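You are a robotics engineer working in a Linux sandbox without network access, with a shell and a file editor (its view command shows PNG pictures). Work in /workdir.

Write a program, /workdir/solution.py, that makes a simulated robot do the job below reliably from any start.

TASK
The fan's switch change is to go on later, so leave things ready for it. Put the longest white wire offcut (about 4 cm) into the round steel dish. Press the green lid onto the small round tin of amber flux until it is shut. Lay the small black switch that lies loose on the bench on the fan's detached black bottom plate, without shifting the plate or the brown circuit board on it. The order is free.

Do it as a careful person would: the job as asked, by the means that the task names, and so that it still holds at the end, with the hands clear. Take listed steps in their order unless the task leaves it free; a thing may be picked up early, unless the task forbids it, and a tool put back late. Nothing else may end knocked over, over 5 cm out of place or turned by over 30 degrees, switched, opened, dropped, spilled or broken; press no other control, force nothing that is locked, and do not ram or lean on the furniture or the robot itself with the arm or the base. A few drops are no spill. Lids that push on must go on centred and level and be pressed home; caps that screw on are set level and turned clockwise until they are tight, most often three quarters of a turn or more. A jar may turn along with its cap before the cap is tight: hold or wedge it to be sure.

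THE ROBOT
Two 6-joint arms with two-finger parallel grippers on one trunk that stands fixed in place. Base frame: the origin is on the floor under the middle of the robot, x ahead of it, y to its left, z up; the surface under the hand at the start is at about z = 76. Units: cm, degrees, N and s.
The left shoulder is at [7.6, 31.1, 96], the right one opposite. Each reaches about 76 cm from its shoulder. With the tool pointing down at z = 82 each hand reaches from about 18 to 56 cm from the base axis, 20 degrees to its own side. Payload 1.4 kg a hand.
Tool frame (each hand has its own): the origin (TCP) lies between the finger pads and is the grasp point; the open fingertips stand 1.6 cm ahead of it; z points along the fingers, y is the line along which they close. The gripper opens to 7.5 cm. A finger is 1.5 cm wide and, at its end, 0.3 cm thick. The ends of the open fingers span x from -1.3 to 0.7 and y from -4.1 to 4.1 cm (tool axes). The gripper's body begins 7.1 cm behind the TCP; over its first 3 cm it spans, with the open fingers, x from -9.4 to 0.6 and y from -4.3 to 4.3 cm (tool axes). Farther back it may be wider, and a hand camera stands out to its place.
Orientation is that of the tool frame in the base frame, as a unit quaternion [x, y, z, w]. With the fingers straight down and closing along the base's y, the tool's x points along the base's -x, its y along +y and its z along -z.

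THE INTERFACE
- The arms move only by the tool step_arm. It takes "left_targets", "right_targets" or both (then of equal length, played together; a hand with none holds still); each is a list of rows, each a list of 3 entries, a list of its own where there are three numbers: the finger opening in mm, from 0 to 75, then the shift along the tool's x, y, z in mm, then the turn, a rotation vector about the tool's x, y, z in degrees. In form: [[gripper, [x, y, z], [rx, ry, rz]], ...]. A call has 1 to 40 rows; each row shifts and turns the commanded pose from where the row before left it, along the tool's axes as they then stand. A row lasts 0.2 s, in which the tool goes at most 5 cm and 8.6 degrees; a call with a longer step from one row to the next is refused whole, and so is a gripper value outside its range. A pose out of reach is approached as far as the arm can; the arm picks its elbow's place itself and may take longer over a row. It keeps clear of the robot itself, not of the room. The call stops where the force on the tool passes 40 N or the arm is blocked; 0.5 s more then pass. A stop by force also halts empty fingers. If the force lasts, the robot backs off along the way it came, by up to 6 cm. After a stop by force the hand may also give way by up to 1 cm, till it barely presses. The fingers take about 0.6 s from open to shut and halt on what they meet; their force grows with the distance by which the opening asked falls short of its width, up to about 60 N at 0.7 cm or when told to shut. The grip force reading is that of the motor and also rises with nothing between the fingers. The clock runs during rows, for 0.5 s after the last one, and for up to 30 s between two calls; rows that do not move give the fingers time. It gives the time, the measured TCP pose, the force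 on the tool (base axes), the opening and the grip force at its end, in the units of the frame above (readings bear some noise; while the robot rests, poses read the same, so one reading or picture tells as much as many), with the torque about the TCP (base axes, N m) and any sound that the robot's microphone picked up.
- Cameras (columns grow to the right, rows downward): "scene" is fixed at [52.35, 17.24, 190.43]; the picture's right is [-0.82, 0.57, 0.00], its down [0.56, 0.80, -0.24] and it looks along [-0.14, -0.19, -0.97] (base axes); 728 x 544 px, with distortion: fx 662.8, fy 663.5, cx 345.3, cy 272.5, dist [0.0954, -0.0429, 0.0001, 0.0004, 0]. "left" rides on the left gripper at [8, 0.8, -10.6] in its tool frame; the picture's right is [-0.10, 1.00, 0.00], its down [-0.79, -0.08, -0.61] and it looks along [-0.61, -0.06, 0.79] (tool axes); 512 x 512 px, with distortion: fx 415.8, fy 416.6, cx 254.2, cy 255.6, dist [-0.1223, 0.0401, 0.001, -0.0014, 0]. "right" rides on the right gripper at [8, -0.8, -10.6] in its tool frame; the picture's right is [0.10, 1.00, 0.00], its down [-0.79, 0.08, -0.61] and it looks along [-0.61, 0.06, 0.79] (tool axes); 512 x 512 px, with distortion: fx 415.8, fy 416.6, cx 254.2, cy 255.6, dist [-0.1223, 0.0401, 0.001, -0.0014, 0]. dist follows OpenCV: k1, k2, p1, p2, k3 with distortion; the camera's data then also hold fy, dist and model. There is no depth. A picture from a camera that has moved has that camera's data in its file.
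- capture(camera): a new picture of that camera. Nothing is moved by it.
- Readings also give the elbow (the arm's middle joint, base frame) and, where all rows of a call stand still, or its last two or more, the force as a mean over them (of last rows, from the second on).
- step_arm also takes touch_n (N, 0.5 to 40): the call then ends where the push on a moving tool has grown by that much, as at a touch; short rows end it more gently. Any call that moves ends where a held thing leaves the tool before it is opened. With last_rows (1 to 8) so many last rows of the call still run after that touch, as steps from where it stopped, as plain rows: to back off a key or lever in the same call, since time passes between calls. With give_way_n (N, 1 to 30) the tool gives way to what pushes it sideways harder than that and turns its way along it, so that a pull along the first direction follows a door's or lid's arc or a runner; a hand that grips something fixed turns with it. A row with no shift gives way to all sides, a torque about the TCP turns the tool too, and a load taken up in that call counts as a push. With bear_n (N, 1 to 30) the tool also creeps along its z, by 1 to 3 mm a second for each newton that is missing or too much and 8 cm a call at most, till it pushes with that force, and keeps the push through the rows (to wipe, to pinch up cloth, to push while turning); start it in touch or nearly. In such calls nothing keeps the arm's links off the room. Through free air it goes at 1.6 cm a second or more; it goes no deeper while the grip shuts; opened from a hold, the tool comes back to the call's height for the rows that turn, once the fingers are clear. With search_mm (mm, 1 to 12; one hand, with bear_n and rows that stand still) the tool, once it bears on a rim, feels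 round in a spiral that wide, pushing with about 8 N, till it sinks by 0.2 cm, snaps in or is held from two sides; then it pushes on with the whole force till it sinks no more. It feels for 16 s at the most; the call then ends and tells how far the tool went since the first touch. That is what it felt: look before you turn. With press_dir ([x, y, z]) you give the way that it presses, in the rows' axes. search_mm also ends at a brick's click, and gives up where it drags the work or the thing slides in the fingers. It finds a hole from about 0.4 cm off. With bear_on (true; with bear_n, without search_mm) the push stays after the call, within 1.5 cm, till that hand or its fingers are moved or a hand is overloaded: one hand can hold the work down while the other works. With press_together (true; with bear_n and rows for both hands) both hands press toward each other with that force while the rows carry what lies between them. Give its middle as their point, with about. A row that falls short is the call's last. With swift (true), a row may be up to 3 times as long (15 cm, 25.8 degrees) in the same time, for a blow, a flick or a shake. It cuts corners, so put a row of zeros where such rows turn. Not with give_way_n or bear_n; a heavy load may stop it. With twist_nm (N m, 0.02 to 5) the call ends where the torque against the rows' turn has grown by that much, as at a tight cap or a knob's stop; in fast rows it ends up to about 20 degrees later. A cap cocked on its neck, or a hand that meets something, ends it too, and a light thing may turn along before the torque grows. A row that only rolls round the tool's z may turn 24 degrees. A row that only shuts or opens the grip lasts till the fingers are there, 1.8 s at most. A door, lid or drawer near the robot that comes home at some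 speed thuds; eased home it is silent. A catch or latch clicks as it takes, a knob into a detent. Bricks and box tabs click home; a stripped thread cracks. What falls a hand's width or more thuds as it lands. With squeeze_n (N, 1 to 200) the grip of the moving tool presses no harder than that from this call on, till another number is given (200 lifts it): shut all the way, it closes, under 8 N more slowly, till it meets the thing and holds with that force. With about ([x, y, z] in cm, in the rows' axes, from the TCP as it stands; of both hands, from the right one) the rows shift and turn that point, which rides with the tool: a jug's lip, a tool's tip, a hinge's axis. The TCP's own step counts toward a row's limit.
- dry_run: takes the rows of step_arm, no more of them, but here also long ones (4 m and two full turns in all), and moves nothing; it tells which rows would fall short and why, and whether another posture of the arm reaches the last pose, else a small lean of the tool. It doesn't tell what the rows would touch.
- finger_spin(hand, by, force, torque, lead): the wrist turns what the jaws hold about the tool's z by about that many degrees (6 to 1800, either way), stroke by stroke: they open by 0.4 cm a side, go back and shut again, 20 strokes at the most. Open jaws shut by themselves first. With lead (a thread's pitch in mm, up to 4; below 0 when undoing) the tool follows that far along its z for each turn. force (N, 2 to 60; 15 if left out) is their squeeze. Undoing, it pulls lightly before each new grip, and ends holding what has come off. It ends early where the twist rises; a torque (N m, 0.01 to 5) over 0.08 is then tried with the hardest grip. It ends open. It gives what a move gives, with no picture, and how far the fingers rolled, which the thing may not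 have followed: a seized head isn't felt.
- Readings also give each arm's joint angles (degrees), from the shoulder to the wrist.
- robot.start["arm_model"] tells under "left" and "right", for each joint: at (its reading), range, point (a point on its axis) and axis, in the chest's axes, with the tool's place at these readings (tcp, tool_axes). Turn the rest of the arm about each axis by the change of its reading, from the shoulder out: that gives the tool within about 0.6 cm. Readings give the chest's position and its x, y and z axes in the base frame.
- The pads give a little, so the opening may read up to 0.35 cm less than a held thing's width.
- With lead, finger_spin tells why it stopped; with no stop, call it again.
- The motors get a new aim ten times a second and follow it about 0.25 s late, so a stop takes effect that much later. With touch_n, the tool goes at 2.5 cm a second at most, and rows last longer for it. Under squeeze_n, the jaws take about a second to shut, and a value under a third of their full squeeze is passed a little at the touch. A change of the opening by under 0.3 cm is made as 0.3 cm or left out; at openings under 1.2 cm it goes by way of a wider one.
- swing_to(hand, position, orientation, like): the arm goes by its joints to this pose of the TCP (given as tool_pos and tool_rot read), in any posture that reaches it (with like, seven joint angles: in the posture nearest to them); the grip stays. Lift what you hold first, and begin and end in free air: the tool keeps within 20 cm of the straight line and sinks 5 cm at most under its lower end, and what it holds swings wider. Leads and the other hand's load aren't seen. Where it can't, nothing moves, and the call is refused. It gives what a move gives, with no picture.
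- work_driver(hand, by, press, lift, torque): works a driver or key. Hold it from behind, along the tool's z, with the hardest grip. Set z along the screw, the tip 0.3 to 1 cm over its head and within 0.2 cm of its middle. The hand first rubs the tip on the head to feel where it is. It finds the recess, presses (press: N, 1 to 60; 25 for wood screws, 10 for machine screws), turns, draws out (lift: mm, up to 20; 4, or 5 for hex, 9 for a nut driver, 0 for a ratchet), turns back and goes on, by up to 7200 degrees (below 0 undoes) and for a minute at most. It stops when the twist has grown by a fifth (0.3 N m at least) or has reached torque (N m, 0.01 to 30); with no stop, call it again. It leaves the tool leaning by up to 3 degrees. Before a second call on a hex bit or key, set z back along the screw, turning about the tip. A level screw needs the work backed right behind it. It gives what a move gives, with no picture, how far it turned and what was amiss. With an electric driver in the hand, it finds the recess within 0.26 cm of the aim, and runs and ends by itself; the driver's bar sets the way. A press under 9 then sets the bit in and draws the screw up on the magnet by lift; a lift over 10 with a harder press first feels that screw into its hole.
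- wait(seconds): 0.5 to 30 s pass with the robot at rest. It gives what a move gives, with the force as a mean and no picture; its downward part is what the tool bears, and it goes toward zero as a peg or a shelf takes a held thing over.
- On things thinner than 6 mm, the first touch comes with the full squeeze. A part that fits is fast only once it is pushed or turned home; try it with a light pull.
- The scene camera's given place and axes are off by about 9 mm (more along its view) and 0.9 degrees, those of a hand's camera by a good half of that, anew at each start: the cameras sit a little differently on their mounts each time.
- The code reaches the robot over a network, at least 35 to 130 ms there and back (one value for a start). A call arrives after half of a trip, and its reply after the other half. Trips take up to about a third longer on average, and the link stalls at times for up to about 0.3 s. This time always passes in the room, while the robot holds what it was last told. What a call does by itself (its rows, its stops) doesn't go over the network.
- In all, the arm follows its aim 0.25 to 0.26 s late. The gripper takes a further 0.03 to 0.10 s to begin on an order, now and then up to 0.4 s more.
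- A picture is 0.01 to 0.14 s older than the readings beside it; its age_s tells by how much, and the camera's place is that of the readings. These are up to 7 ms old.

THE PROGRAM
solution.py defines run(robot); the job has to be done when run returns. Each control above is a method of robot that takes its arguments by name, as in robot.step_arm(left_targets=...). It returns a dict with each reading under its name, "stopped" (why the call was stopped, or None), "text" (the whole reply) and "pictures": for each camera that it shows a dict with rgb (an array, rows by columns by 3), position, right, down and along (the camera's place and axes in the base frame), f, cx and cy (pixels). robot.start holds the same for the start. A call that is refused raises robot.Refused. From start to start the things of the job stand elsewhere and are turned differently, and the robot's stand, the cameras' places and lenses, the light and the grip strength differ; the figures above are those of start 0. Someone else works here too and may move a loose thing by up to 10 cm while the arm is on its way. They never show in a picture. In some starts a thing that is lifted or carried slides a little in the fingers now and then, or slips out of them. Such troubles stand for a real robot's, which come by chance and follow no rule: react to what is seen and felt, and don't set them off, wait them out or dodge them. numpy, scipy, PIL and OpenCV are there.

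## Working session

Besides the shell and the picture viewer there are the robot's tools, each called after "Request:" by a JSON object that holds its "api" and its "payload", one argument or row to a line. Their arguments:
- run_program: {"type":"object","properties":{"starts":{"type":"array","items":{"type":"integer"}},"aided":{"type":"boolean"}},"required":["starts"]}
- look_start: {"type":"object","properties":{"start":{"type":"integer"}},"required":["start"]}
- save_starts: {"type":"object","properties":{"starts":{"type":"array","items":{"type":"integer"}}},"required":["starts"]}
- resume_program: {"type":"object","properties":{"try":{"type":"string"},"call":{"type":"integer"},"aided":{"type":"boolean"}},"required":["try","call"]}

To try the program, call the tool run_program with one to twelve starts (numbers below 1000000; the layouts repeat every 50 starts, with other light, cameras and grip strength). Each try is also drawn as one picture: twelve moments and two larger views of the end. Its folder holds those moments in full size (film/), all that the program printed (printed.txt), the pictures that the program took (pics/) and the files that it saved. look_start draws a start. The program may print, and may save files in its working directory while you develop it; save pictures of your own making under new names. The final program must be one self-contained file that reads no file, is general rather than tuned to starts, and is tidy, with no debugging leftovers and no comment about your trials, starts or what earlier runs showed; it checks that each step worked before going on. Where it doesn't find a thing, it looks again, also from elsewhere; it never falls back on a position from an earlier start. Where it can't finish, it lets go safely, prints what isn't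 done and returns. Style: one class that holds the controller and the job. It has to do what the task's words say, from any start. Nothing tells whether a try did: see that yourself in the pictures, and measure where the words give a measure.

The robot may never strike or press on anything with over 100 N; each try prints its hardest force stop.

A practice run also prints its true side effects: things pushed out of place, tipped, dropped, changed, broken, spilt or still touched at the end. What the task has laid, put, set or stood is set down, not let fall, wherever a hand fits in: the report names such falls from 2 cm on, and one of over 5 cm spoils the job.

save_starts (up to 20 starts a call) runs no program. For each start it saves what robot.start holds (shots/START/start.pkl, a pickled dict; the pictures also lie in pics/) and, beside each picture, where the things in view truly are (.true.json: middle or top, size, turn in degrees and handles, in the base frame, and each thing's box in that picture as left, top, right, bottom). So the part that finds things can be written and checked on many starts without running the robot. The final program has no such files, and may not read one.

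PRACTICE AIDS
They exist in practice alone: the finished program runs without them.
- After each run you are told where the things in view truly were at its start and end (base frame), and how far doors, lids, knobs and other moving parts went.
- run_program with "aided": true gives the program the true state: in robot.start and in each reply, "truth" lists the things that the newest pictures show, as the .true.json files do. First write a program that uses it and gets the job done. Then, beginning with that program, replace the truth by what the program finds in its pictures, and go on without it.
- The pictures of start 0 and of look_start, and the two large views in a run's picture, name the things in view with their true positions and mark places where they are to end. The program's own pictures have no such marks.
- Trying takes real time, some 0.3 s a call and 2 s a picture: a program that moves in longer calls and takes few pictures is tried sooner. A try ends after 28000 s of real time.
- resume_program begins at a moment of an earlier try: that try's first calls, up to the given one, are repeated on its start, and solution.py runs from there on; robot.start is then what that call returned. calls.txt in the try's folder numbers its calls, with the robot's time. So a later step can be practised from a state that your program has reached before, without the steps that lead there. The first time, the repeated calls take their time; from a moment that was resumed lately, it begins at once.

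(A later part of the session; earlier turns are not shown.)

```bash
cd /workdir && sed -n 1000,1362p solution.py
```

```text
        cost = (roll / 20) ** 2 + ((pitch - 10) / 25) ** 2 + (np.maximum(least_pitch - pitch, 0) / 3) ** 2
        for doubt in (1.5, 0.0):
            with suppress(OutOfReach):
                return self.choose(hand, holder, place + doubt * along(bearing), axes, cost)
        return self.choose(hand, holder, place - 1.5 * along(bearing), axes, cost)

    def clear_spot(self):
        """A clear place on the bench between the two arms."""
        return self.clearest(np.column_stack(combinations(np.arange(29.0, 42.0), np.arange(-12.0, 13.0), [BENCH_Z])))

    def clearest(self, places):
        """The place that leaves most room to the robot and to other things, and lies nearest the bench's middle."""
        crowding = [1.5 * (ROBOT_FRONT + 11.0 - places[:, 0])]
        crowding += [7.0 - self.clearance(name, places) for name in self.things]
        return places[np.argmin(gap(places, BENCH_MIDDLE) + 5.0 * np.maximum(crowding, 0.0).sum(axis=0))]

    # Picking and placing

    def fetch(self, hand, name, grips, relay_grips=None):
        """Take a thing in this hand. If it can't get at it, the other hand first lays it between the two.

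        From a place where two tries have come to nothing, it is first dragged away.
        """
        self.need(name)
        place = self.things[name].position
        self.fetched_from[name].append(place)
        if sum(gap(place, earlier) < 2.0 for earlier in self.fetched_from[name]) in (3, 5):
            self.drag(self.nearer_hand(place), name)
        try:
            self.pick(hand, name, grips)
        except OutOfReach:
            self.park(hand)
            self.relay(next(side for side in SIDES if side != hand), name, relay_grips or grips)
            self.pick(hand, name, grips)

    def relay(self, hand, name, grips):
        self.pick(hand, name, grips)
        place, axes = self.clear_spot(), turn(-self.load.tilt) @ self.load.home[1]
        self.set_down(hand, place, turn(np.radians(self.bearing(hand, place) - yaw_of(axes)) * UP) @ axes)
        self.things[name] = sighting(place)
        self.park(hand)

    def drag(self, hand, name):
        """Draw a thing some way toward clearer bench, under the shut fingertips."""
        self.visit(hand, name)
        thing, top = self.things[name], KINDS[name].height * UP
        axes, cost = self.lid_grips(hand, thing)
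        self.opening[hand] = 2.0
        axes = self.choose(hand, name, thing.position + top, axes, cost, self.opening[hand])
        for rise in (6.0, 2.5):
            self.go(hand, thing.position + top + rise * slant(axes), axes)
            thing = self.sight(name, self.look(hand), 2.5)
        self.grip(hand, 0.0, SQUEEZE)
        self.go(hand, thing.position + top + 1.2 * UP, axes)
        if not self.lower(hand, thing.position + top, MOST_SINK):
            raise Setback(f"the {name} wasn't felt under the fingertips")
        del self.things[name]
        way = self.clearest(thing.position + 6.5 * np.array([along(yaw) for yaw in FULL_TURN])) - thing.position
        self.go(hand, self.aim[hand][0] + way, axes, pace=0.4)
        self.nudge(hand, 4.0 * UP)
        self.things[name] = sighting(thing.position + way / 2)
        self.travel(hand, self.things[name].position + 9.0 * slant(axes), axes)
        self.things[name] = sighting(self.sight(name, self.look(hand), 5.0).position)
        self.park(hand)

    def pick(self, hand, name, grips):
        """Come down on a thing, looking again on the way, and lift it.

        The touch of the bench tells by how much the hand is lower than it reads, which corrects the last look.
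        """
        self.visit(hand, name)
        body, thing = KINDS[name], self.things[name]
        level, (axes, cost) = turn(thing.tilt), grips(hand, thing)
        axes = level.T @ self.choose(hand, name, thing.position, level @ axes, cost)
        self.opening[hand] = body.opening
        tilts, rises = [], (6.0, 2.1, 0.0)
        for _ in range(3):
            places = []
            for rise in rises:
                self.go(hand, thing.position + (body.height + 0.9) * UP + rise * slant(axes), level @ axes)
                view = self.look(hand)
                thing = self.sight(name, view, 2.5 if tilts else 3.5)
                places.append(thing.position)
                if gap(places[0], places[-1]) > 2.5:
                    raise Setback(f"the {name} isn't where the grip was planned for")
                tilts.append(thing.tilt)
                level = turn(np.mean(tilts, axis=0))
            touched = self.lower(hand, thing.position, 0.0 if name == "lid" and self.covered else body.doubt)
            sink = hand_points(*self.pose(hand), body.opening)[:, 2].min() - BENCH_Z if touched else 0.0
            self.allow_for(hand, sink)
            thing = self.sight(name, moved_view(view, -sink * UP), 2.5 + abs(sink))
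            if gap(thing.position, self.pose(hand)[0]) < 0.55:
                break
            self.nudge(hand, 4.0 * UP)
            rises = (3.6, 0.0)
        else:
            raise Setback(f"the fingers didn't come down round the {name}")
        if touched:
            self.nudge(hand, 0.6 * UP)
        tip, now = self.pose(hand)
        self.grip(hand, body.width + 1.0)
        self.grip(hand, 0.0, SQUEEZE)
        self.load = SimpleNamespace(hand=hand, name=name, home=(tip, self.aim[hand][1]), tilt=np.mean(tilts, axis=0),
                                    foot=(thing.position - tip) @ now)
        del self.things[name]
        self.go(hand, tip + 3.0 * UP, self.aim[hand][1], pace=1.0)
        if not self.holding():
            raise Setback(f"the {name} didn't stay in the fingers")

    def holding(self):
        width = KINDS[self.load.name].width
        return max(0.15, width - 0.6) < self.width(self.load.hand) < width + 0.7

    def bring(self, hand, holder, axes, ahead, height):
        """Carry the load to where the hand can see its goal."""
        place = self.goal(holder) * [1, 1, 0] + (BENCH_Z + height) * UP
        self.carry(hand, place + ahead * along(yaw_of(axes)), axes)

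    def set_down(self, hand, place, axes):
        """Lower the load till it or the fingertips rest on what is there, and let go."""
        self.carry(hand, place + 3.2 * UP, axes)
        self.settle(hand, place + 1.6 * UP, 0.4)
        if not self.lower(hand, place, MOST_SINK, steer=False):
            raise Setback(f"nothing was felt under the {self.load.name}")
        self.release(hand)

    def release(self, hand):
        self.nudge(hand, 0.5 * UP)
        self.grip(hand, min(7.5, self.width(hand) + 1.4), 200.0)
        self.load = None
        self.nudge(hand, 4.0 * UP)

    # The lid

    def seat_lid(self, hand):
        """Set the lid on the tin, level and centred by seeing both in one picture, and let go."""
        swing = self.swing(hand, self.load.home[0], self.goal("tin"))
        self.things["tin"].tilt = swing @ self.load.tilt
        self.bring(hand, "tin", swing @ self.load.home[1], 2.0, RIM_HEIGHT + 5.0)
        tin = self.sight("tin", self.look_past_lid(hand)[0], 5.0)
        rim, upright = self.goal("tin"), turn(tin.tilt) @ UP
        for _ in range(3):
            for height in (3.6, 2.6, 1.8):
                self.settle(hand, rim + height * UP - self.pose(hand)[1] @ self.load.foot, 0.12)
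                lid, rim = self.lid_over_rim(hand, rim)
                target = self.pose(hand)[0] + rim - lid[:3] + ((lid[:3] - rim) @ upright) * (upright - UP)
                askew = np.cross(normal_of(lid), upright)
                if height > 2.0 and np.linalg.norm(askew) > np.radians(4.0):
                    self.go(hand, self.aim[hand][0], turn(askew) @ self.aim[hand][1])
            self.lower(hand, target, 1.2)
            tip = self.pose(hand)[0]
            if gap(tip, target) < 0.25 or tip[2] < target[2] - 0.4:
                break
            self.nudge(hand, 6.0 * UP)
        else:
            raise Setback("the lid didn't come down centred")
        self.things["lid"] = sighting(rim, foot=rim[2] - 0.4)
        self.release(hand)

    def look_past_lid(self, hand):
        """A view in which the held lid is masked, and the lid's pose."""
        view, (tip, axes) = self.look(hand), self.pose(hand)
        guess = np.r_[tip + axes @ self.load.foot, self.things["tin"].tilt[:2]]
        lid, found = fit_lid(view, guess, (0.5, 0.5, 0.3, 0.08, 0.08))
        if found < 0.5:
            raise Setback("the lid has slipped in the fingers")
        self.load.foot = (lid[:3] - tip) @ axes
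        hide(view, lid_outline(view, lid)[0], 7)
        return view, lid

    def lid_over_rim(self, hand, rim):
        """The pose of the held lid, and the middle of the tin's rim as it shows beside the lid."""
        view, lid = self.look_past_lid(hand)
        x, found = fit_rim(view, np.r_[rim, self.things["tin"].tilt[:2]], (0.4, 0.4, 0.04, 0.002, 0.002), (8, 4, 2))
        if found < 0.12 and lid[2] - rim[2] > 2.2:
            self.sight("tin", view, 2.5)
            return lid, self.goal("tin")
        return lid, x[:3] if found > 0.18 else rim

    def press_lid(self, hand):
        """Press on the lid's middle with shut fingertips till it snaps home.

        A lid that lies off centre tips down where it overhangs, so it is also pushed toward its high side.
        """
        lid, axes = self.sight("lid", self.look(hand), 2.5), self.aim[hand][1]
        top = lid.position + KINDS["lid"].height * UP - axes @ [0.3, 0.0, 0.0]
        uphill = np.cross(UP, lid.tilt - self.things["tin"].tilt)
        tipped = np.linalg.norm(uphill) > np.radians(5.0)
        self.nudge(hand, 2.0 * UP)
        self.grip(hand, 0.0, 2 * SQUEEZE)
        self.go(hand, top + 1.2 * UP, axes)
        self.lower(hand, top, 1.5)
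        centred = self.pose(hand)[0] + (0.6 * unit(uphill) if tipped else 0.0)
        try:
            for depth in [0.0] * (4 if tipped else 0) + [0.35] * 34:
                if self.snapped or np.linalg.norm(self.force(hand)) > PRESS_FORCE:
                    break
                self.nudge(hand, 0.6 * (centred - self.pose(hand)[0]) * [1, 1, 0] - depth * UP)
        finally:
            self.go(hand, self.pose(hand)[0], axes, pace=1.0)
            self.nudge(hand, 3.5 * UP)

    # The arms

    def pose(self, hand):
        axes = Rotation.from_quat(self.reading[hand + "_tool_rot"]).as_matrix()
        return self.reading[hand + "_tool_pos"] + axes @ TIP - self.sinks[hand] * UP, axes

    def allow_for(self, hand, sink):
        """Take the hand to be that much lower than it has seemed so far."""
        self.sinks[hand] += sink
        self.aim[hand] = self.aim[hand][0] - sink * UP, self.aim[hand][1]

    def width(self, hand):
        return self.reading[hand + "_gripper_width"]

    def force(self, hand):
        return self.reading[hand + "_wrist_force"]

    def command(self, hand, poses, **options):
        """Move the commanded pose through these poses, one a row."""
        rows, (tip, axes), before = [], self.aim[hand], self.pose(hand)
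        lead, twist = tip - before[0], axes @ before[1].T
        for next_tip, next_axes in poses:
            shift = (next_tip - next_axes @ TIP - tip + axes @ TIP) @ axes
            rows.append([10.0 * self.opening[hand], (10 * shift).tolist(),
                         np.degrees(turn_between(axes, next_axes) @ axes).tolist()])
            tip, axes = next_tip, next_axes
        reply = self.robot.step_arm(**{hand + "_targets": rows}, **options)
        self.reading.update(reply)
        self.parked.discard(hand)
        self.snapped |= "snap" in str(reply.get("heard"))
        after = self.pose(hand)
        if reply["stopped"] or gap(after[0], tip) > 7.0:
            self.aim[hand] = after
            raise Setback(reply["stopped"] or f"the {hand} arm didn't follow")
        if "as far as the arm can" in reply["text"]:
            self.aim[hand] = after[0] + lead, twist @ after[1]
            self.shortfalls[hand].append((tip, axes))
            raise Setback(f"the {hand} arm fell short")
        self.aim[hand] = tip, axes

    def go(self, hand, tip, axes, pace=2.0, heights=None):
        """An eased move in a straight line, or at the `heights` asked for along it.

        The wrist rolls the way that keeps it off its limit.
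        """
        start, start_axes = self.aim[hand]
        bearings = np.array([self.bearing(hand, start), self.bearing(hand, tip)])
        yaws = bearings + wrap([yaw_of(start_axes), yaw_of(axes)] - bearings)
        roll = np.radians(yaws[1] - yaws[0]) * UP
        bend = turn_between(start_axes, turn(-roll) @ axes)
        angle = np.degrees(np.linalg.norm(roll) + np.linalg.norm(bend))
        count = int(np.ceil(max(np.linalg.norm(tip - start) / pace, angle / 5.5, 1)))
        shares = np.arange(1, count + 1) / count
        shares -= 0.4 * np.sin(2 * np.pi * shares) / (2 * np.pi)
        points = start + np.outer(shares, tip - start)
        if heights:
            points[:, 2] = heights(points)
        poses = [(point, turn(share * roll) @ turn(share * bend) @ start_axes) for point, share in zip(points, shares)]
        for first in range(0, count, 40):
            self.command(hand, poses[first:first + 40])

    def nudge(self, hand, shift):
        self.go(hand, self.aim[hand][0] + shift, self.aim[hand][1], pace=1.0)

    def settle(self, hand, tip, tolerance):
        """Come down to a point by the readings, making up for the arm's sag and friction."""
        for _ in range(5):
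            error = tip - self.pose(hand)[0]
            if np.linalg.norm(error[:2]) < tolerance and error[2] > -0.25 - tolerance:
                break
            self.nudge(hand, np.r_[0.9 * error[:2], min(0.0, 0.7 * error[2])])

    def lower(self, hand, tip, doubt, steer=True):
        """Creep down to a point whose height is known to within `doubt`; tells whether something stopped the hand.

        A joint may stick for a few steps, so a short stall counts only if the push has grown with it.
        """
        heights, forces = [], []
        for _ in range(36):
            now = self.pose(hand)[0]
            if now[2] < tip[2] - doubt + 0.1:
                break
            if now[2] > self.aim[hand][0][2]:
                heights.append(now[2])
                forces.append(self.force(hand)[2])
            steps = 3 if len(forces) > 2 and forces[-1] > np.median(forces[:-2]) + 1.5 else 5
            descents = -np.diff(heights)[-steps:]
            stalled = len(descents) == steps and descents.mean() < 0.07 and descents[-1] < 0.1
            if stalled or (forces and forces[-1] - min(forces) > 7.0):
                if now[2] > tip[2] + max(doubt, 1.6):
                    self.shortfalls[hand].append(self.aim[hand])
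                    raise Setback("the hand met something on its way down")
                return True
            self.nudge(hand, np.r_[steer * np.clip(0.5 * (tip - now)[:2], -0.2, 0.2), -0.25])
        return False

    def grip(self, hand, opening, squeeze=None):
        self.opening[hand] = opening
        self.command(hand, [self.aim[hand]] * (2 if opening else 4), **({"squeeze_n": squeeze} if squeeze else {}))

    def travel(self, hand, tip, axes):
        """Take an empty hand somewhere, well over all that stands on the bench."""
        if self.aim[hand][0][2] < TRAVEL_Z:
            self.rise(hand)
        self.opening[hand] = 7.5
        self.go(hand, np.r_[tip[:2], max(tip[2], TRAVEL_Z)], axes, pace=3.0)
        if tip[2] < TRAVEL_Z:
            self.go(hand, tip, axes)

    def rise(self, hand):
        """Straight up, or slanting where the arm wouldn't reach."""
        tip, axes = self.aim[hand]
        tops = [np.r_[tip[:2], TRAVEL_Z] + out * along(self.bearing(hand, tip)) for out in (0.0, -4.0, -8.0, 4.0)]
        self.go(hand, min(tops, key=lambda top: np.isinf(self.strain(hand, top, axes[None])[0])), axes, pace=3.0)

    def carry(self, hand, tip, axes):
        """Take the load somewhere: low over the bare bench, and rising in time for what stands on it."""
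        start, start_axes = self.aim[hand]
        girth = KINDS[self.load.name].radius + 2.0

        def heights(points):
            slopes = [end[2] - gap(points, end) for end in (start, tip)]
            for name in self.things:
                room = np.maximum(self.clearance(name, points) - girth, 0.0)
                slopes.append(BENCH_Z + KINDS[name].height + 2.4 - room)
            return np.maximum(np.max(slopes, axis=0), BENCH_Z + 3.0)

        if heights(start) > start[2] + 0.5:
            self.go(hand, np.r_[start[:2], heights(start)], start_axes)
        self.go(hand, tip, axes, heights=heights)
        if self.aim[hand][0][2] > tip[2] + 0.1:
            self.go(hand, tip, axes)
        if not self.holding():
            raise Setback(f"the {self.load.name} slipped out of the fingers")

    def park(self, hand):
        """Up and out to the side, clear of the scene camera's view and of the other arm."""
        if hand not in self.parked:
            self.allow_for(hand, -self.sinks[hand])
            self.travel(hand, PARK * [1, SIDES[hand], 1], tool_axes(20.0 * SIDES[hand]))
            if np.linalg.norm(self.aim[hand][0] - self.pose(hand)[0]) > 1.5:
                self.aim[hand] = self.pose(hand)
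            self.parked.add(hand)

    # The hand cameras

    def calibrate(self, hand, picture):
        """A hand camera's true place and axes in the tool frame."""
        view, (tip, axes) = make_view(picture), self.pose(hand)
        view.place, view.axes = (view.place - tip) @ axes + TIP, axes.T @ view.axes
        return fit_camera_mount(view, self.width(hand))[0]

    def look(self, hand):
        view, (tip, axes) = make_view(self.robot.capture(camera=hand)["pictures"][hand]), self.pose(hand)
        view.place, view.axes = tip + axes @ (self.mounts[hand].place - TIP), axes @ self.mounts[hand].axes
        hide_gripper(view, tip - axes @ TIP, axes, self.width(hand))
        return view


def run(robot):
    Job(robot).run()
```

Request:
{"api": "run_program", "payload": {
  "starts": [4040,4041,4042,4043,4044,4045,4046,4047,4048,4049],
  "aided": false
}}

```text
start 4040: the program ran to its end; ended at 209 s after 175 calls; force stops 0; side effects: none; picture: runs/044_start4040/film.png
truly, at the start (base frame, cm): white wire offcut middle [45.1, 13.3, 76.2], turned -105.0 degrees; screw dish middle [55.0, 27.0, 78.1], turned -90.0 degrees; flux tin lid middle [35.9, -15.0, 76.4], turned -57.0 degrees; flux tin middle [33.8, 26.6, 76.9], turned -6.0 degrees; new power switch middle [28.6, -6.0, 76.7], turned 37.0 degrees; fan bottom plate middle [60.4, -6.4, 78.7], turned -68.0 degrees; new power switch button middle [29.8, -5.0, 76.4], slid to -0.0 (shut 0.0, open 0.3); torch charging plug middle [28.8, -30.1, 79.7], turned -90.0 degrees; torch slider middle [23.1, -30.5, 79.2], slid to 0.0 (shut 0.0, open 0.7); yellow torch middle [24.9, -30.5, 77.5], turned -90.0 degrees; worn power switch button middle [58.1, -17.8, 80.7], slid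 to -0.0 (shut 0.0, open 0.3); soldering iron switch middle [24.9, -38.5, 80.0], turned to -12.0 degrees (shut -12.0, open 12.0); worn power switch middle [58.9, -16.4, 80.5], turned -118.0 degrees; power strip switch middle [34.0, -38.5, 80.0], turned to 12.0 degrees (shut -12.0, open 12.0); red battery connector middle [61.1, -7.2, 80.7], turned -68.0 degrees; black battery wire middle [61.1, -3.9, 79.6]
truly, at the end (base frame, cm): white wire offcut middle [53.7, 27.3, 77.6], turned 175.0 degrees; screw dish middle [55.0, 27.0, 78.1], turned -90.0 degrees; flux tin lid middle [34.1, 26.6, 77.6], turned -8.0 degrees; flux tin middle [34.1, 26.6, 76.9], turned -6.0 degrees; new power switch middle [54.9, -3.2, 80.7], turned 34.0 degrees; fan bottom plate middle [60.4, -6.4, 78.7], turned -68.0 degrees; soldering iron plug middle [25.3, -45.8, 81.0], turned -90.0 degrees; power strip plug middle [34.3, -45.8, 81.0], turned -90.0 degrees; soldering iron switch middle [24.9, -38.5, 80.0], turned to -12.0 degrees (shut -12.0, open 12.0); power strip switch middle [34.0, -38.5, 80.0], turned to 12.0 degrees (shut -12.0, open 12.0); torch charging plug middle [28.8, -30.1, 79.7], turned -90.0 degrees; torch slider middle [23.1, -30.5, 79.2], slid to 0.0 (shut 0.0, open 0.7); yellow torch middle [24.9, -30.5, 77.5], turned -90.0 degrees; power strip cord middle [44.5, -38.5, 79.0]; red meter lead middle [50.3, 45.4, 76.3]; soldering iron cord middle [36.4, -49.6, 66.2]
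truly, parts that move: new power switch button slides from 0 (shut) to 3 (open) mm: -0 at the start, -0 to -0 on the way, -0 at the end; torch slider slides from 0 (shut) to 7 (open) mm: 0 at the start, 0 to 0 on the way, 0 at the end; worn power switch button slides from 0 (shut) to 3 (open) mm: -0 at the start, -0 to -0 on the way, -0 at the end; soldering iron switch turns from -12 (shut) to 12 (open) degrees: -12 at the start, -12 to -12 on the way, -12 at the end; power strip switch turns from -12 (shut) to 12 (open) degrees: 12 at the start, 12 to 12 on the way, 12 at the end; night lamp slider slides from 0 (shut) to 5 (open) mm: 0 at the start, 0 to 0 on the way, 0 at the end
Done.

start 4041: the program ran to its end; ended at 181 s after 171 calls; force stops 0; side effects: none; picture: runs/044_start4041/film.png
truly, at the start (base frame, cm): white wire offcut middle [40.6, 18.8, 76.2], turned -147.0 degrees; screw dish middle [55.0, 22.0, 78.1], turned -90.0 degrees; flux tin lid middle [28.6, -5.5, 76.4], turned -69.0 degrees; flux tin middle [31.2, 19.2, 76.9], turned -168.0 degrees; new power switch middle [26.8, -15.9, 76.7], turned 109.0 degrees; fan bottom plate middle [60.4, -11.4, 78.7], turned -68.0 degrees; new power switch button middle [26.3, -14.4, 76.4], slid to -0.0 (shut 0.0, open 0.3); red meter lead middle [50.3, 40.4, 76.3]; torch charging plug middle [28.8, -35.1, 79.7], turned -90.0 degrees; torch slider middle [23.1, -35.5, 79.2], slid to 0.0 (shut 0.0, open 0.7); yellow torch middle [24.9, -35.5, 77.5], turned -90.0 degrees; teal cross screwdriver middle [64.3, 16.2, 77.4], turned 38.0 degrees; red battery connector middle [61.1, -12.2, 80.7], turned -68.0 degrees; black battery wire middle [61.1, -8.9, 79.6]; red battery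 wire middle [62.3, -11.0, 81.5]; worn power switch button middle [58.1, -22.8, 80.7], slid to -0.0 (shut 0.0, open 0.3)
truly, at the end (base frame, cm): white wire offcut middle [54.0, 22.1, 77.6], turned 173.0 degrees; screw dish middle [55.0, 22.0, 78.1], turned -90.0 degrees; flux tin lid middle [31.2, 19.2, 77.6], turned -35.0 degrees; flux tin middle [31.2, 19.2, 76.9], turned -168.0 degrees; new power switch middle [55.0, -8.7, 80.7], turned 27.0 degrees; fan bottom plate middle [60.4, -11.4, 78.7], turned -68.0 degrees; soldering iron plug middle [25.3, -50.8, 81.0], turned -90.0 degrees; soldering iron switch middle [24.9, -43.5, 80.0], turned to -12.0 degrees (shut -12.0, open 12.0); power strip plug middle [34.3, -50.8, 81.0], turned -90.0 degrees; power strip switch middle [34.0, -43.5, 80.0], turned to 12.0 degrees (shut -12.0, open 12.0); torch charging plug middle [28.8, -35.1, 79.7], turned -90.0 degrees; torch slider middle [23.1, -35.5, 79.2], slid to 0.0 (shut 0.0, open 0.7); yellow torch middle [24.9, -35.5, 77.5], turned -90.0 degrees; power strip cord middle [44.5, -43.5, 79.0]; red meter lead middle [50.3, 40.4, 76.3]; charger lead middle [51.5, -36.1, 77.8]
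truly, parts that move: new power switch button slides from 0 (shut) to 3 (open) mm: -0 at the start, -0 to -0 on the way, -0 at the end; torch slider slides from 0 (shut) to 7 (open) mm: 0 at the start, 0 to 0 on the way, 0 at the end; worn power switch button slides from 0 (shut) to 3 (open) mm: -0 at the start, -0 to -0 on the way, -0 at the end; voltmeter dial turns from 0 (shut) to 90 (open) degrees: 0 at the start, 0 to 0 on the way, 0 at the end; soldering iron switch turns from -12 (shut) to 12 (open) degrees: -12 at the start, -12 to -12 on the way, -12 at the end; power strip switch turns from -12 (shut) to 12 (open) degrees: 12 at the start, 12 to 12 on the way, 12 at the end; night lamp slider slides from 0 (shut) to 5 (open) mm: 0 at the start, 0 to 0 on the way, 0 at the end
Done.

start 4042: the program ran to its end; ended at 282 s after 248 calls; force stops 0; side effects: none; picture: runs/044_start4042/film.png
truly, at the start (base frame, cm): white wire offcut middle [45.3, 13.6, 76.2], turned 21.0 degrees; screw dish middle [60.0, 27.0, 78.1], turned -90.0 degrees; flux tin lid middle [39.0, -5.2, 76.4], turned 30.0 degrees; flux tin middle [40.2, 23.4, 76.9], turned -98.0 degrees; new power switch middle [46.9, 1.1, 76.7], turned -17.0 degrees; fan bottom plate middle [65.4, -6.4, 78.7], turned -68.0 degrees; torch charging plug middle [33.8, -30.1, 79.7], turned -90.0 degrees; torch slider middle [28.1, -30.5, 79.2], slid to 0.0 (shut 0.0, open 0.7); new power switch button middle [48.4, 0.7, 76.4], slid to -0.0 (shut 0.0, open 0.3); yellow torch middle [29.9, -30.5, 77.5], turned -90.0 degrees; red meter lead middle [55.3, 45.4, 76.3]; soldering iron switch middle [29.9, -38.5, 80.0], turned to -12.0 degrees (shut -12.0, open 12.0); power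 strip switch middle [39.0, -38.5, 80.0], turned to 12.0 degrees (shut -12.0, open 12.0); teal cross screwdriver middle [69.3, 21.2, 77.4], turned 38.0 degrees; worn power switch button middle [63.1, -17.8, 80.7], slid to -0.0 (shut 0.0, open 0.3); worn power switch middle [63.9, -16.4, 80.5], turned -118.0 degrees
truly, at the end (base frame, cm): white wire offcut middle [59.1, 27.5, 77.6], turned -1.0 degrees; screw dish middle [60.0, 27.0, 78.1], turned -90.0 degrees; flux tin lid middle [40.2, 23.4, 77.6], turned 66.0 degrees; flux tin middle [40.2, 23.4, 76.9], turned -98.0 degrees; new power switch middle [60.5, -3.0, 80.7], turned 26.0 degrees; fan bottom plate middle [65.4, -6.4, 78.7], turned -68.0 degrees; soldering iron plug middle [30.3, -45.8, 81.0], turned -90.0 degrees; soldering iron switch middle [29.9, -38.5, 80.0], turned to -12.0 degrees (shut -12.0, open 12.0); power strip plug middle [39.3, -45.8, 81.0], turned -90.0 degrees; power strip switch middle [39.0, -38.5, 80.0], turned to 12.0 degrees (shut -12.0, open 12.0); torch slider middle [28.1, -30.5, 79.2], slid to 0.0 (shut 0.0, open 0.7); torch charging plug middle [33.8, -30.1, 79.7], turned -90.0 degrees; yellow torch middle [29.9, -30.5, 77.5], turned -90.0 degrees; power strip cord middle [49.5, -38.5, 79.0]; soldering iron cord middle [41.4, -49.6, 66.2]; red meter lead middle [55.3, 45.4, 76.3]
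truly, parts that move: torch slider slides from 0 (shut) to 7 (open) mm: 0 at the start, 0 to 0 on the way, 0 at the end; new power switch button slides from 0 (shut) to 3 (open) mm: -0 at the start, -0 to -0 on the way, -0 at the end; soldering iron switch turns from -12 (shut) to 12 (open) degrees: -12 at the start, -12 to -12 on the way, -12 at the end; power strip switch turns from -12 (shut) to 12 (open) degrees: 12 at the start, 12 to 12 on the way, 12 at the end; worn power switch button slides from 0 (shut) to 3 (open) mm: -0 at the start, -0 to -0 on the way, -0 at the end; fan speed slider slides from 0 (shut) to 5 (open) mm: 0 at the start, 0 to 0 on the way, 0 at the end; night lamp slider slides from 0 (shut) to 5 (open) mm: 0 at the start, 0 to 0 on the way, 0 at the end
Done.

start 4043: the program ran to its end; ended at 175 s after 171 calls; force stops 0; side effects: none; picture: runs/044_start4043/film.png
truly, at the start (base frame, cm): white wire offcut middle [37.1, 20.8, 76.2], turned 171.0 degrees; screw dish middle [55.0, 22.0, 78.1], turned -90.0 degrees; flux tin lid middle [27.4, -4.7, 76.4], turned 126.0 degrees; flux tin middle [29.7, 10.1, 76.9], turned 111.0 degrees; new power switch middle [35.9, -13.6, 76.7], turned 12.0 degrees; fan bottom plate middle [60.4, -11.4, 78.7], turned -68.0 degrees; new power switch button middle [37.5, -13.2, 76.4], slid to -0.0 (shut 0.0, open 0.3); torch charging plug middle [28.8, -35.1, 79.7], turned -90.0 degrees; torch slider middle [23.1, -35.5, 79.2], slid to 0.0 (shut 0.0, open 0.7); yellow torch middle [24.9, -35.5, 77.5], turned -90.0 degrees; teal cross screwdriver middle [64.3, 16.2, 77.4], turned 38.0 degrees; red meter lead middle [50.3, 40.4, 76.3]; worn power switch button middle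 [58.1, -22.8, 80.7], slid to -0.0 (shut 0.0, open 0.3); red battery connector middle [61.1, -12.2, 80.7], turned -68.0 degrees; worn power switch middle [58.9, -21.4, 80.5], turned -118.0 degrees; black battery wire middle [61.1, -8.9, 79.6]
truly, at the end (base frame, cm): white wire offcut middle [54.1, 21.9, 77.6], turned 169.0 degrees; screw dish middle [55.0, 22.0, 78.1], turned -90.0 degrees; flux tin lid middle [29.7, 10.1, 77.6], turned 147.0 degrees; flux tin middle [29.7, 10.1, 76.9], turned 111.0 degrees; new power switch middle [54.8, -8.7, 80.7], turned 27.0 degrees; fan bottom plate middle [60.4, -11.4, 78.7], turned -68.0 degrees; soldering iron plug middle [25.3, -50.8, 81.0], turned -90.0 degrees; soldering iron switch middle [24.9, -43.5, 80.0], turned to -12.0 degrees (shut -12.0, open 12.0); power strip plug middle [34.3, -50.8, 81.0], turned -90.0 degrees; power strip switch middle [34.0, -43.5, 80.0], turned to 12.0 degrees (shut -12.0, open 12.0); torch charging plug middle [28.8, -35.1, 79.7], turned -90.0 degrees; torch slider middle [23.1, -35.5, 79.2], slid to 0.0 (shut 0.0, open 0.7); yellow torch middle [24.9, -35.5, 77.5], turned -90.0 degrees; power strip cord middle [44.5, -43.5, 79.0]; red meter lead middle [50.3, 40.4, 76.3]; charger lead middle [51.5, -36.1, 77.8]
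truly, parts that move: new power switch button slides from 0 (shut) to 3 (open) mm: -0 at the start, -0 to -0 on the way, -0 at the end; torch slider slides from 0 (shut) to 7 (open) mm: 0 at the start, 0 to 0 on the way, 0 at the end; worn power switch button slides from 0 (shut) to 3 (open) mm: -0 at the start, -0 to -0 on the way, -0 at the end; voltmeter dial turns from 0 (shut) to 90 (open) degrees: 0 at the start, 0 to 0 on the way, 0 at the end; soldering iron switch turns from -12 (shut) to 12 (open) degrees: -12 at the start, -12 to -12 on the way, -12 at the end; power strip switch turns from -12 (shut) to 12 (open) degrees: 12 at the start, 12 to 12 on the way, 12 at the end; night lamp slider slides from 0 (shut) to 5 (open) mm: 0 at the start, 0 to 0 on the way, 0 at the end
Done.

start 4044: the program ran to its end; ended at 205 s after 193 calls; force stops 0; side effects: none; picture: runs/044_start4044/film.png
truly, at the start (base frame, cm): white wire offcut middle [42.9, 14.8, 76.2], turned -55.0 degrees; screw dish middle [55.0, 17.0, 78.1], turned -90.0 degrees; flux tin lid middle [37.5, -7.2, 76.4], turned 55.0 degrees; flux tin middle [25.0, 2.5, 76.9], turned -22.0 degrees; new power switch middle [37.1, -14.2, 76.7], turned 86.0 degrees; fan bottom plate middle [60.4, -16.4, 78.7], turned -68.0 degrees; new power switch button middle [37.2, -12.6, 76.4], slid to -0.0 (shut 0.0, open 0.3); torch charging plug middle [28.8, -40.1, 79.7], turned -90.0 degrees; torch slider middle [23.1, -40.5, 79.2], slid to 0.0 (shut 0.0, open 0.7); yellow torch middle [24.9, -40.5, 77.5], turned -90.0 degrees; worn power switch button middle [58.1, -27.8, 80.7], slid to -0.0 (shut 0.0, open 0.3); worn power switch middle [58.9, -26.4, 80.5], turned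 -118.0 degrees; red battery connector middle [61.1, -17.2, 80.7], turned -68.0 degrees; black battery wire middle [61.1, -13.9, 79.6]; red battery wire middle [62.3, -16.0, 81.5]; teal cross screwdriver middle [64.3, 11.2, 77.4], turned 38.0 degrees
truly, at the end (base frame, cm): white wire offcut middle [54.3, 17.2, 77.6], turned -17.0 degrees; screw dish middle [55.0, 17.0, 78.1], turned -90.0 degrees; flux tin lid middle [24.9, 2.5, 77.6], turned 77.0 degrees; flux tin middle [24.9, 2.5, 76.9], turned -21.0 degrees; new power switch middle [54.6, -13.7, 80.7], turned 20.0 degrees; fan bottom plate middle [60.4, -16.4, 78.7], turned -68.0 degrees; soldering iron switch middle [24.9, -48.5, 80.0], turned to -12.0 degrees (shut -12.0, open 12.0); soldering iron plug middle [25.3, -55.8, 81.0], turned -90.0 degrees; torch charging plug middle [28.8, -40.1, 79.7], turned -90.0 degrees; power strip switch middle [34.0, -48.5, 80.0], turned to 12.0 degrees (shut -12.0, open 12.0); torch slider middle [23.1, -40.5, 79.2], slid to 0.0 (shut 0.0, open 0.7); power strip plug middle [34.3, -55.8, 81.0], turned -90.0 degrees; yellow torch middle [24.9, -40.5, 77.5], turned -90.0 degrees; power strip cord middle [44.5, -48.5, 79.0]; charger lead middle [51.5, -41.1, 77.8]; black meter lead middle [52.5, 53.3, 76.3]
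truly, parts that move: new power switch button slides from 0 (shut) to 3 (open) mm: -0 at the start, -0 to -0 on the way, -0 at the end; torch slider slides from 0 (shut) to 7 (open) mm: 0 at the start, 0 to 0 on the way, 0 at the end; worn power switch button slides from 0 (shut) to 3 (open) mm: -0 at the start, -0 to -0 on the way, -0 at the end; soldering iron switch turns from -12 (shut) to 12 (open) degrees: -12 at the start, -12 to -12 on the way, -12 at the end; power strip switch turns from -12 (shut) to 12 (open) degrees: 12 at the start, 12 to 12 on the way, 12 at the end; fan speed slider slides from 0 (shut) to 5 (open) mm: 0 at the start, 0 to 0 on the way, 0 at the end; voltmeter dial turns from 0 (shut) to 90 (open) degrees: 0 at the start, 0 to 0 on the way, 0 at the end; night lamp slider slides from 0 (shut) to 5 (open) mm: 0 at the start, 0 to 0 on the way, 0 at the end
Done.

start 4045: the program ran to its end; ended at 224 s after 188 calls; force stops 0; side effects: none; picture: runs/044_start4045/film.png
truly, at the start (base frame, cm): white wire offcut middle [48.4, 6.1, 76.2], turned 89.0 degrees; screw dish middle [55.0, 22.0, 78.1], turned -90.0 degrees; flux tin lid middle [34.3, -9.9, 76.4], turned -48.0 degrees; flux tin middle [34.9, 4.9, 76.9], turned -171.0 degrees; new power switch middle [36.0, -2.2, 76.7], turned -91.0 degrees; fan bottom plate middle [60.4, -11.4, 78.7], turned -68.0 degrees; new power switch button middle [36.0, -3.8, 76.4], slid to -0.0 (shut 0.0, open 0.3); torch charging plug middle [28.8, -35.1, 79.7], turned -90.0 degrees; torch slider middle [23.1, -35.5, 79.2], slid to 0.0 (shut 0.0, open 0.7); yellow torch middle [24.9, -35.5, 77.5], turned -90.0 degrees; teal cross screwdriver middle [64.3,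 16.2, 77.4], turned 38.0 degrees; red meter lead middle [50.3, 40.4, 76.3]; soldering iron switch middle [24.9, -43.5, 80.0], turned to -12.0 degrees (shut -12.0, open 12.0); solder wire middle [64.8, 12.5, 76.7]; worn power switch button middle [58.1, -22.8, 80.7], slid to -0.0 (shut 0.0, open 0.3); worn power switch middle [58.9, -21.4, 80.5], turned -118.0 degrees
truly, at the end (base frame, cm): white wire offcut middle [54.1, 22.4, 77.6], turned 170.0 degrees; screw dish middle [55.0, 22.0, 78.1], turned -90.0 degrees; flux tin lid middle [35.1, 4.6, 77.6], turned -32.0 degrees; flux tin middle [35.1, 4.6, 76.9], turned -171.0 degrees; new power switch middle [55.4, -8.7, 80.7], turned 28.0 degrees; fan bottom plate middle [60.4, -11.4, 78.7], turned -68.0 degrees; soldering iron plug middle [25.3, -50.8, 81.0], turned -90.0 degrees; soldering iron switch middle [24.9, -43.5, 80.0], turned to -12.0 degrees (shut -12.0, open 12.0); power strip plug middle [34.3, -50.8, 81.0], turned -90.0 degrees; power strip switch middle [34.0, -43.5, 80.0], turned to 12.0 degrees (shut -12.0, open 12.0); torch charging plug middle [28.8, -35.1, 79.7], turned -90.0 degrees; torch slider middle [23.1, -35.5, 79.2], slid to 0.0 (shut 0.0, open 0.7); yellow torch middle [24.9, -35.5, 77.5], turned -90.0 degrees; power strip cord middle [44.5, -43.5, 79.0]; red meter lead middle [50.3, 40.4, 76.3]; soldering iron cord middle [36.4, -54.6, 66.2]
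truly, parts that move: new power switch button slides from 0 (shut) to 3 (open) mm: -0 at the start, -0 to -0 on the way, -0 at the end; torch slider slides from 0 (shut) to 7 (open) mm: 0 at the start, 0 to 0 on the way, 0 at the end; soldering iron switch turns from -12 (shut) to 12 (open) degrees: -12 at the start, -12 to -12 on the way, -12 at the end; worn power switch button slides from 0 (shut) to 3 (open) mm: -0 at the start, -0 to -0 on the way, -0 at the end; voltmeter dial turns from 0 (shut) to 90 (open) degrees: 0 at the start, 0 to 0 on the way, 0 at the end; power strip switch turns from -12 (shut) to 12 (open) degrees: 12 at the start, 12 to 12 on the way, 12 at the end; fan speed slider slides from 0 (shut) to 5 (open) mm: 0 at the start, 0 to 0 on the way, 0 at the end; night lamp slider slides from 0 (shut) to 5 (open) mm: 0 at the start, 0 to 0 on the way, 0 at the end
Done.

start 4046: the program ran to its end; ended at 208 s after 180 calls; force stops 0; side effects: none; picture: runs/044_start4046/film.png
truly, at the start (base frame, cm): white wire offcut middle [39.5, 16.6, 76.2], turned -86.0 degrees; screw dish middle [55.0, 22.0, 78.1], turned -90.0 degrees; flux tin lid middle [22.6, -13.4, 76.4], turned -97.0 degrees; flux tin middle [23.3, 12.9, 76.9], turned 110.0 degrees; new power switch middle [43.8, -12.5, 76.7], turned 6.0 degrees; fan bottom plate middle [60.4, -11.4, 78.7], turned -68.0 degrees; new power switch button middle [45.4, -12.3, 76.4], slid to -0.0 (shut 0.0, open 0.3); torch charging plug middle [28.8, -35.1, 79.7], turned -90.0 degrees; torch slider middle [23.1, -35.5, 79.2], slid to 0.0 (shut 0.0, open 0.7); yellow torch middle [24.9, -35.5, 77.5], turned -90.0 degrees; worn power switch button middle [58.1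, -22.8, 80.7], slid to -0.0 (shut 0.0, open 0.3); worn power switch middle [58.9, -21.4, 80.5], turned -118.0 degrees; power strip switch middle [34.0, -43.5, 80.0], turned to 12.0 degrees (shut -12.0, open 12.0); soldering iron switch middle [24.9, -43.5, 80.0], turned to -12.0 degrees (shut -12.0, open 12.0); red battery connector middle [61.1, -12.2, 80.7], turned -68.0 degrees; fan speed slider middle [60.5, -21.9, 81.2], slid to 0.0 (shut 0.0, open 0.5)
truly, at the end (base frame, cm): white wire offcut middle [54.5, 22.0, 77.6], turned -11.0 degrees; screw dish middle [55.0, 22.0, 78.1], turned -90.0 degrees; flux tin lid middle [23.3, 12.8, 77.6], turned -77.0 degrees; flux tin middle [23.3, 12.8, 76.9], turned 110.0 degrees; new power switch middle [55.3, -8.6, 80.7], turned 24.0 degrees; fan bottom plate middle [60.4, -11.4, 78.7], turned -68.0 degrees; soldering iron plug middle [25.3, -50.8, 81.0], turned -90.0 degrees; soldering iron switch middle [24.9, -43.5, 80.0], turned to -12.0 degrees (shut -12.0, open 12.0); power strip plug middle [34.3, -50.8, 81.0], turned -90.0 degrees; power strip switch middle [34.0, -43.5, 80.0], turned to 12.0 degrees (shut -12.0, open 12.0); torch charging plug middle [28.8, -35.1, 79.7], turned -90.0 degrees; torch slider middle [23.1, -35.5, 79.2], slid to 0.0 (shut 0.0, open 0.7); yellow torch middle [24.9, -35.5, 77.5], turned -90.0 degrees; power strip cord middle [44.5, -43.5, 79.0]; red meter lead middle [50.3, 40.4, 76.3]; soldering iron cord middle [36.4, -54.6, 66.2]
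truly, parts that move: new power switch button slides from 0 (shut) to 3 (open) mm: -0 at the start, -0 to -0 on the way, -0 at the end; torch slider slides from 0 (shut) to 7 (open) mm: 0 at the start, 0 to 0 on the way, 0 at the end; worn power switch button slides from 0 (shut) to 3 (open) mm: -0 at the start, -0 to -0 on the way, -0 at the end; power strip switch turns from -12 (shut) to 12 (open) degrees: 12 at the start, 12 to 12 on the way, 12 at the end; soldering iron switch turns from -12 (shut) to 12 (open) degrees: -12 at the start, -12 to -12 on the way, -12 at the end; fan speed slider slides from 0 (shut) to 5 (open) mm: 0 at the start, 0 to 0 on the way, 0 at the end; voltmeter dial turns from 0 (shut) to 90 (open) degrees: 0 at the start, 0 to 0 on the way, 0 at the end; night lamp slider slides from 0 (shut) to 5 (open) mm: 0 at the start, 0 to 0 on the way, 0 at the end
Done.

start 4047: the program ran to its end; ended at 205 s after 192 calls; force stops 0; side effects: none; picture: runs/044_start4047/film.png
truly, at the start (base frame, cm): white wire offcut middle [38.4, 18.8, 76.2], turned -99.0 degrees; screw dish middle [55.0, 22.0, 78.1], turned -90.0 degrees; flux tin lid middle [39.4, -5.2, 76.4], turned 135.0 degrees; flux tin middle [36.2, 8.4, 76.9], turned -141.0 degrees; new power switch middle [43.0, -19.4, 76.7], turned 163.0 degrees; fan bottom plate middle [60.4, -11.4, 78.7], turned -68.0 degrees; new power switch button middle [41.4, -19.0, 76.4], slid to -0.0 (shut 0.0, open 0.3); torch charging plug middle [28.8, -35.1, 79.7], turned -90.0 degrees; torch slider middle [23.1, -35.5, 79.2], slid to 0.0 (shut 0.0, open 0.7); yellow torch middle [24.9, -35.5, 77.5], turned -90.0 degrees; teal cross screwdriver middle [64.3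, 16.2, 77.4], turned 38.0 degrees; red meter lead middle [50.3, 40.4, 76.3]; soldering iron switch middle [24.9, -43.5, 80.0], turned to -12.0 degrees (shut -12.0, open 12.0); worn power switch button middle [58.1, -22.8, 80.7], slid to -0.0 (shut 0.0, open 0.3); power strip switch middle [34.0, -43.5, 80.0], turned to 12.0 degrees (shut -12.0, open 12.0); worn power switch middle [58.9, -21.4, 80.5], turned -118.0 degrees
truly, at the end (base frame, cm): white wire offcut middle [54.2, 22.2, 77.6], turned 169.0 degrees; screw dish middle [55.0, 22.0, 78.1], turned -90.0 degrees; flux tin lid middle [36.4, 8.3, 77.6], turned 145.0 degrees; flux tin middle [36.4, 8.3, 76.9], turned -141.0 degrees; new power switch middle [54.5, -8.9, 80.7], turned 23.0 degrees; fan bottom plate middle [60.4, -11.4, 78.7], turned -68.0 degrees; soldering iron plug middle [25.3, -50.8, 81.0], turned -90.0 degrees; soldering iron switch middle [24.9, -43.5, 80.0], turned to -12.0 degrees (shut -12.0, open 12.0); power strip plug middle [34.3, -50.8, 81.0], turned -90.0 degrees; power strip switch middle [34.0, -43.5, 80.0], turned to 12.0 degrees (shut -12.0, open 12.0); torch charging plug middle [28.8, -35.1, 79.7], turned -90.0 degrees; torch slider middle [23.1, -35.5, 79.2], slid to 0.0 (shut 0.0, open 0.7); yellow torch middle [24.9, -35.5, 77.5], turned -90.0 degrees; power strip cord middle [44.5, -43.5, 79.0]; red meter lead middle [50.3, 40.4, 76.3]; charger lead middle [51.5, -36.1, 77.8]
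truly, parts that move: new power switch button slides from 0 (shut) to 3 (open) mm: -0 at the start, -0 to -0 on the way, -0 at the end; torch slider slides from 0 (shut) to 7 (open) mm: 0 at the start, 0 to 0 on the way, 0 at the end; soldering iron switch turns from -12 (shut) to 12 (open) degrees: -12 at the start, -12 to -12 on the way, -12 at the end; worn power switch button slides from 0 (shut) to 3 (open) mm: -0 at the start, -0 to -0 on the way, -0 at the end; power strip switch turns from -12 (shut) to 12 (open) degrees: 12 at the start, 12 to 12 on the way, 12 at the end; voltmeter dial turns from 0 (shut) to 90 (open) degrees: 0 at the start, 0 to 0 on the way, 0 at the end; fan speed slider slides from 0 (shut) to 5 (open) mm: 0 at the start, 0 to 0 on the way, 0 at the end; night lamp slider slides from 0 (shut) to 5 (open) mm: 0 at the start, 0 to 0 on the way, 0 at the end
Done.

start 4048: the program ran to its end; ended at 242 s after 224 calls; force stops 0; side effects: none; picture: runs/044_start4048/film.png
truly, at the start (base frame, cm): white wire offcut middle [32.9, 18.8, 76.2], turned -95.0 degrees; screw dish middle [55.0, 27.0, 78.1], turned -90.0 degrees; flux tin lid middle [39.2, -16.6, 76.4], turned 95.0 degrees; flux tin middle [40.2, 10.9, 76.9], turned -174.0 degrees; new power switch middle [32.9, -12.3, 76.7], turned -168.0 degrees; fan bottom plate middle [60.4, -6.4, 78.7], turned -68.0 degrees; new power switch button middle [31.3, -12.6, 76.4], slid to -0.0 (shut 0.0, open 0.3); torch charging plug middle [28.8, -30.1, 79.7], turned -90.0 degrees; yellow torch middle [24.9, -30.5, 77.5], turned -90.0 degrees; worn power switch button middle [58.1, -17.8, 80.7], slid to -0.0 (shut 0.0, open 0.3); worn power switch middle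 [58.9, -16.4, 80.5], turned -118.0 degrees; charger lead middle [51.5, -31.1, 77.8]; power strip cord middle [44.5, -38.5, 79.0]; fan speed slider middle [60.5, -16.9, 81.2], slid to 0.0 (shut 0.0, open 0.5); red battery connector middle [61.1, -7.2, 80.7], turned -68.0 degrees; fan control board middle [61.9, -12.9, 80.7], turned -118.0 degrees
truly, at the end (base frame, cm): white wire offcut middle [53.9, 26.9, 77.6], turned -5.0 degrees; screw dish middle [55.0, 27.0, 78.1], turned -90.0 degrees; flux tin lid middle [40.2, 10.9, 77.6], turned 137.0 degrees; flux tin middle [40.2, 10.9, 76.9], turned -174.0 degrees; new power switch middle [55.1, -3.6, 80.6], turned 34.0 degrees; fan bottom plate middle [60.4, -6.4, 78.7], turned -68.0 degrees; soldering iron plug middle [25.3, -45.8, 81.0], turned -90.0 degrees; power strip plug middle [34.3, -45.8, 81.0], turned -90.0 degrees; soldering iron switch middle [24.9, -38.5, 80.0], turned to -12.0 degrees (shut -12.0, open 12.0); power strip switch middle [34.0, -38.5, 80.0], turned to 12.0 degrees (shut -12.0, open 12.0); torch charging plug middle [28.8, -30.1, 79.7], turned -90.0 degrees; torch slider middle [23.1, -30.5, 79.2], slid to 0.0 (shut 0.0, open 0.7); yellow torch middle [24.9, -30.5, 77.5], turned -90.0 degrees; power strip cord middle [44.5, -38.5, 79.0]; red meter lead middle [50.3, 45.4, 76.3]; soldering iron cord middle [36.4, -49.6, 66.2]
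truly, parts that move: new power switch button slides from 0 (shut) to 3 (open) mm: -0 at the start, -0 to -0 on the way, -0 at the end; worn power switch button slides from 0 (shut) to 3 (open) mm: -0 at the start, -0 to -0 on the way, -0 at the end; fan speed slider slides from 0 (shut) to 5 (open) mm: 0 at the start, 0 to 0 on the way, 0 at the end; soldering iron switch turns from -12 (shut) to 12 (open) degrees: -12 at the start, -12 to -12 on the way, -12 at the end; power strip switch turns from -12 (shut) to 12 (open) degrees: 12 at the start, 12 to 12 on the way, 12 at the end; torch slider slides from 0 (shut) to 7 (open) mm: 0 at the start, 0 to 0 on the way, 0 at the end; night lamp slider slides from 0 (shut) to 5 (open) mm: 0 at the start, 0 to 0 on the way, 0 at the end
Done.

start 4049: the program ran to its end; ended at 192 s after 186 calls; force stops 0; side effects: none; picture: runs/044_start4049/film.png
truly, at the start (base frame, cm): white wire offcut middle [42.6, 16.5, 76.2], turned -150.0 degrees; screw dish middle [55.0, 22.0, 78.1], turned -90.0 degrees; flux tin lid middle [39.7, -20.2, 76.4], turned -176.0 degrees; flux tin middle [33.5, -2.8, 76.9], turned 118.0 degrees; new power switch middle [39.9, -6.5, 76.7], turned 102.0 degrees; fan bottom plate middle [60.4, -11.4, 78.7], turned -68.0 degrees; new power switch button middle [39.5, -4.9, 76.4], slid to -0.0 (shut 0.0, open 0.3); torch charging plug middle [28.8, -35.1, 79.7], turned -90.0 degrees; torch slider middle [23.1, -35.5, 79.2], slid to 0.0 (shut 0.0, open 0.7); yellow torch middle [24.9, -35.5, 77.5], turned -90.0 degrees; teal cross screwdriver middle [64.3, 16.2, 77.4], turned 38.0 degrees; soldering iron switch middle [24.9, -43.5, 80.0], turned to -12.0 degrees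 (shut -12.0, open 12.0); worn power switch button middle [58.1, -22.8, 80.7], slid to -0.0 (shut 0.0, open 0.3); worn power switch middle [58.9, -21.4, 80.5], turned -118.0 degrees; red battery connector middle [61.1, -12.2, 80.7], turned -68.0 degrees; power strip switch middle [34.1, -43.5, 80.0], turned to 12.0 degrees (shut -12.0, open 12.0)
truly, at the end (base frame, cm): white wire offcut middle [54.0, 22.1, 77.6], turned 175.0 degrees; screw dish middle [55.0, 22.0, 78.1], turned -90.0 degrees; flux tin lid middle [33.5, -2.9, 77.6], turned -148.0 degrees; flux tin middle [33.5, -2.9, 76.9], turned 118.0 degrees; new power switch middle [55.4, -8.7, 80.7], turned 29.0 degrees; fan bottom plate middle [60.4, -11.4, 78.7], turned -68.0 degrees; soldering iron plug middle [25.3, -50.8, 81.0], turned -90.0 degrees; soldering iron switch middle [24.9, -43.5, 80.0], turned to -12.0 degrees (shut -12.0, open 12.0); power strip plug middle [34.3, -50.8, 81.0], turned -90.0 degrees; power strip switch middle [34.1, -43.5, 80.0], turned to 12.0 degrees (shut -12.0, open 12.0); torch charging plug middle [28.8, -35.1, 79.7], turned -90.0 degrees; torch slider middle [23.1, -35.5, 79.2], slid to 0.0 (shut 0.0, open 0.7); yellow torch middle [24.9, -35.5, 77.5], turned -90.0 degrees; power strip cord middle [44.5, -43.5, 79.0]; red meter lead middle [50.3, 40.4, 76.3]; soldering iron cord middle [36.4, -54.6, 66.2]
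truly, parts that move: new power switch button slides from 0 (shut) to 3 (open) mm: -0 at the start, -0 to -0 on the way, -0 at the end; torch slider slides from 0 (shut) to 7 (open) mm: 0 at the start, 0 to 0 on the way, 0 at the end; soldering iron switch turns from -12 (shut) to 12 (open) degrees: -12 at the start, -12 to -12 on the way, -12 at the end; worn power switch button slides from 0 (shut) to 3 (open) mm: -0 at the start, -0 to -0 on the way, -0 at the end; power strip switch turns from -12 (shut) to 12 (open) degrees: 12 at the start, 12 to 12 on the way, 12 at the end; voltmeter dial turns from 0 (shut) to 90 (open) degrees: 0 at the start, 0 to 0 on the way, 0 at the end; night lamp slider slides from 0 (shut) to 5 (open) mm: 0 at the start, 0 to 0 on the way, 0 at the end; fan speed slider slides from 0 (shut) to 5 (open) mm: 0 at the start, 0 to 0 on the way, 0 at the end
Done.
```

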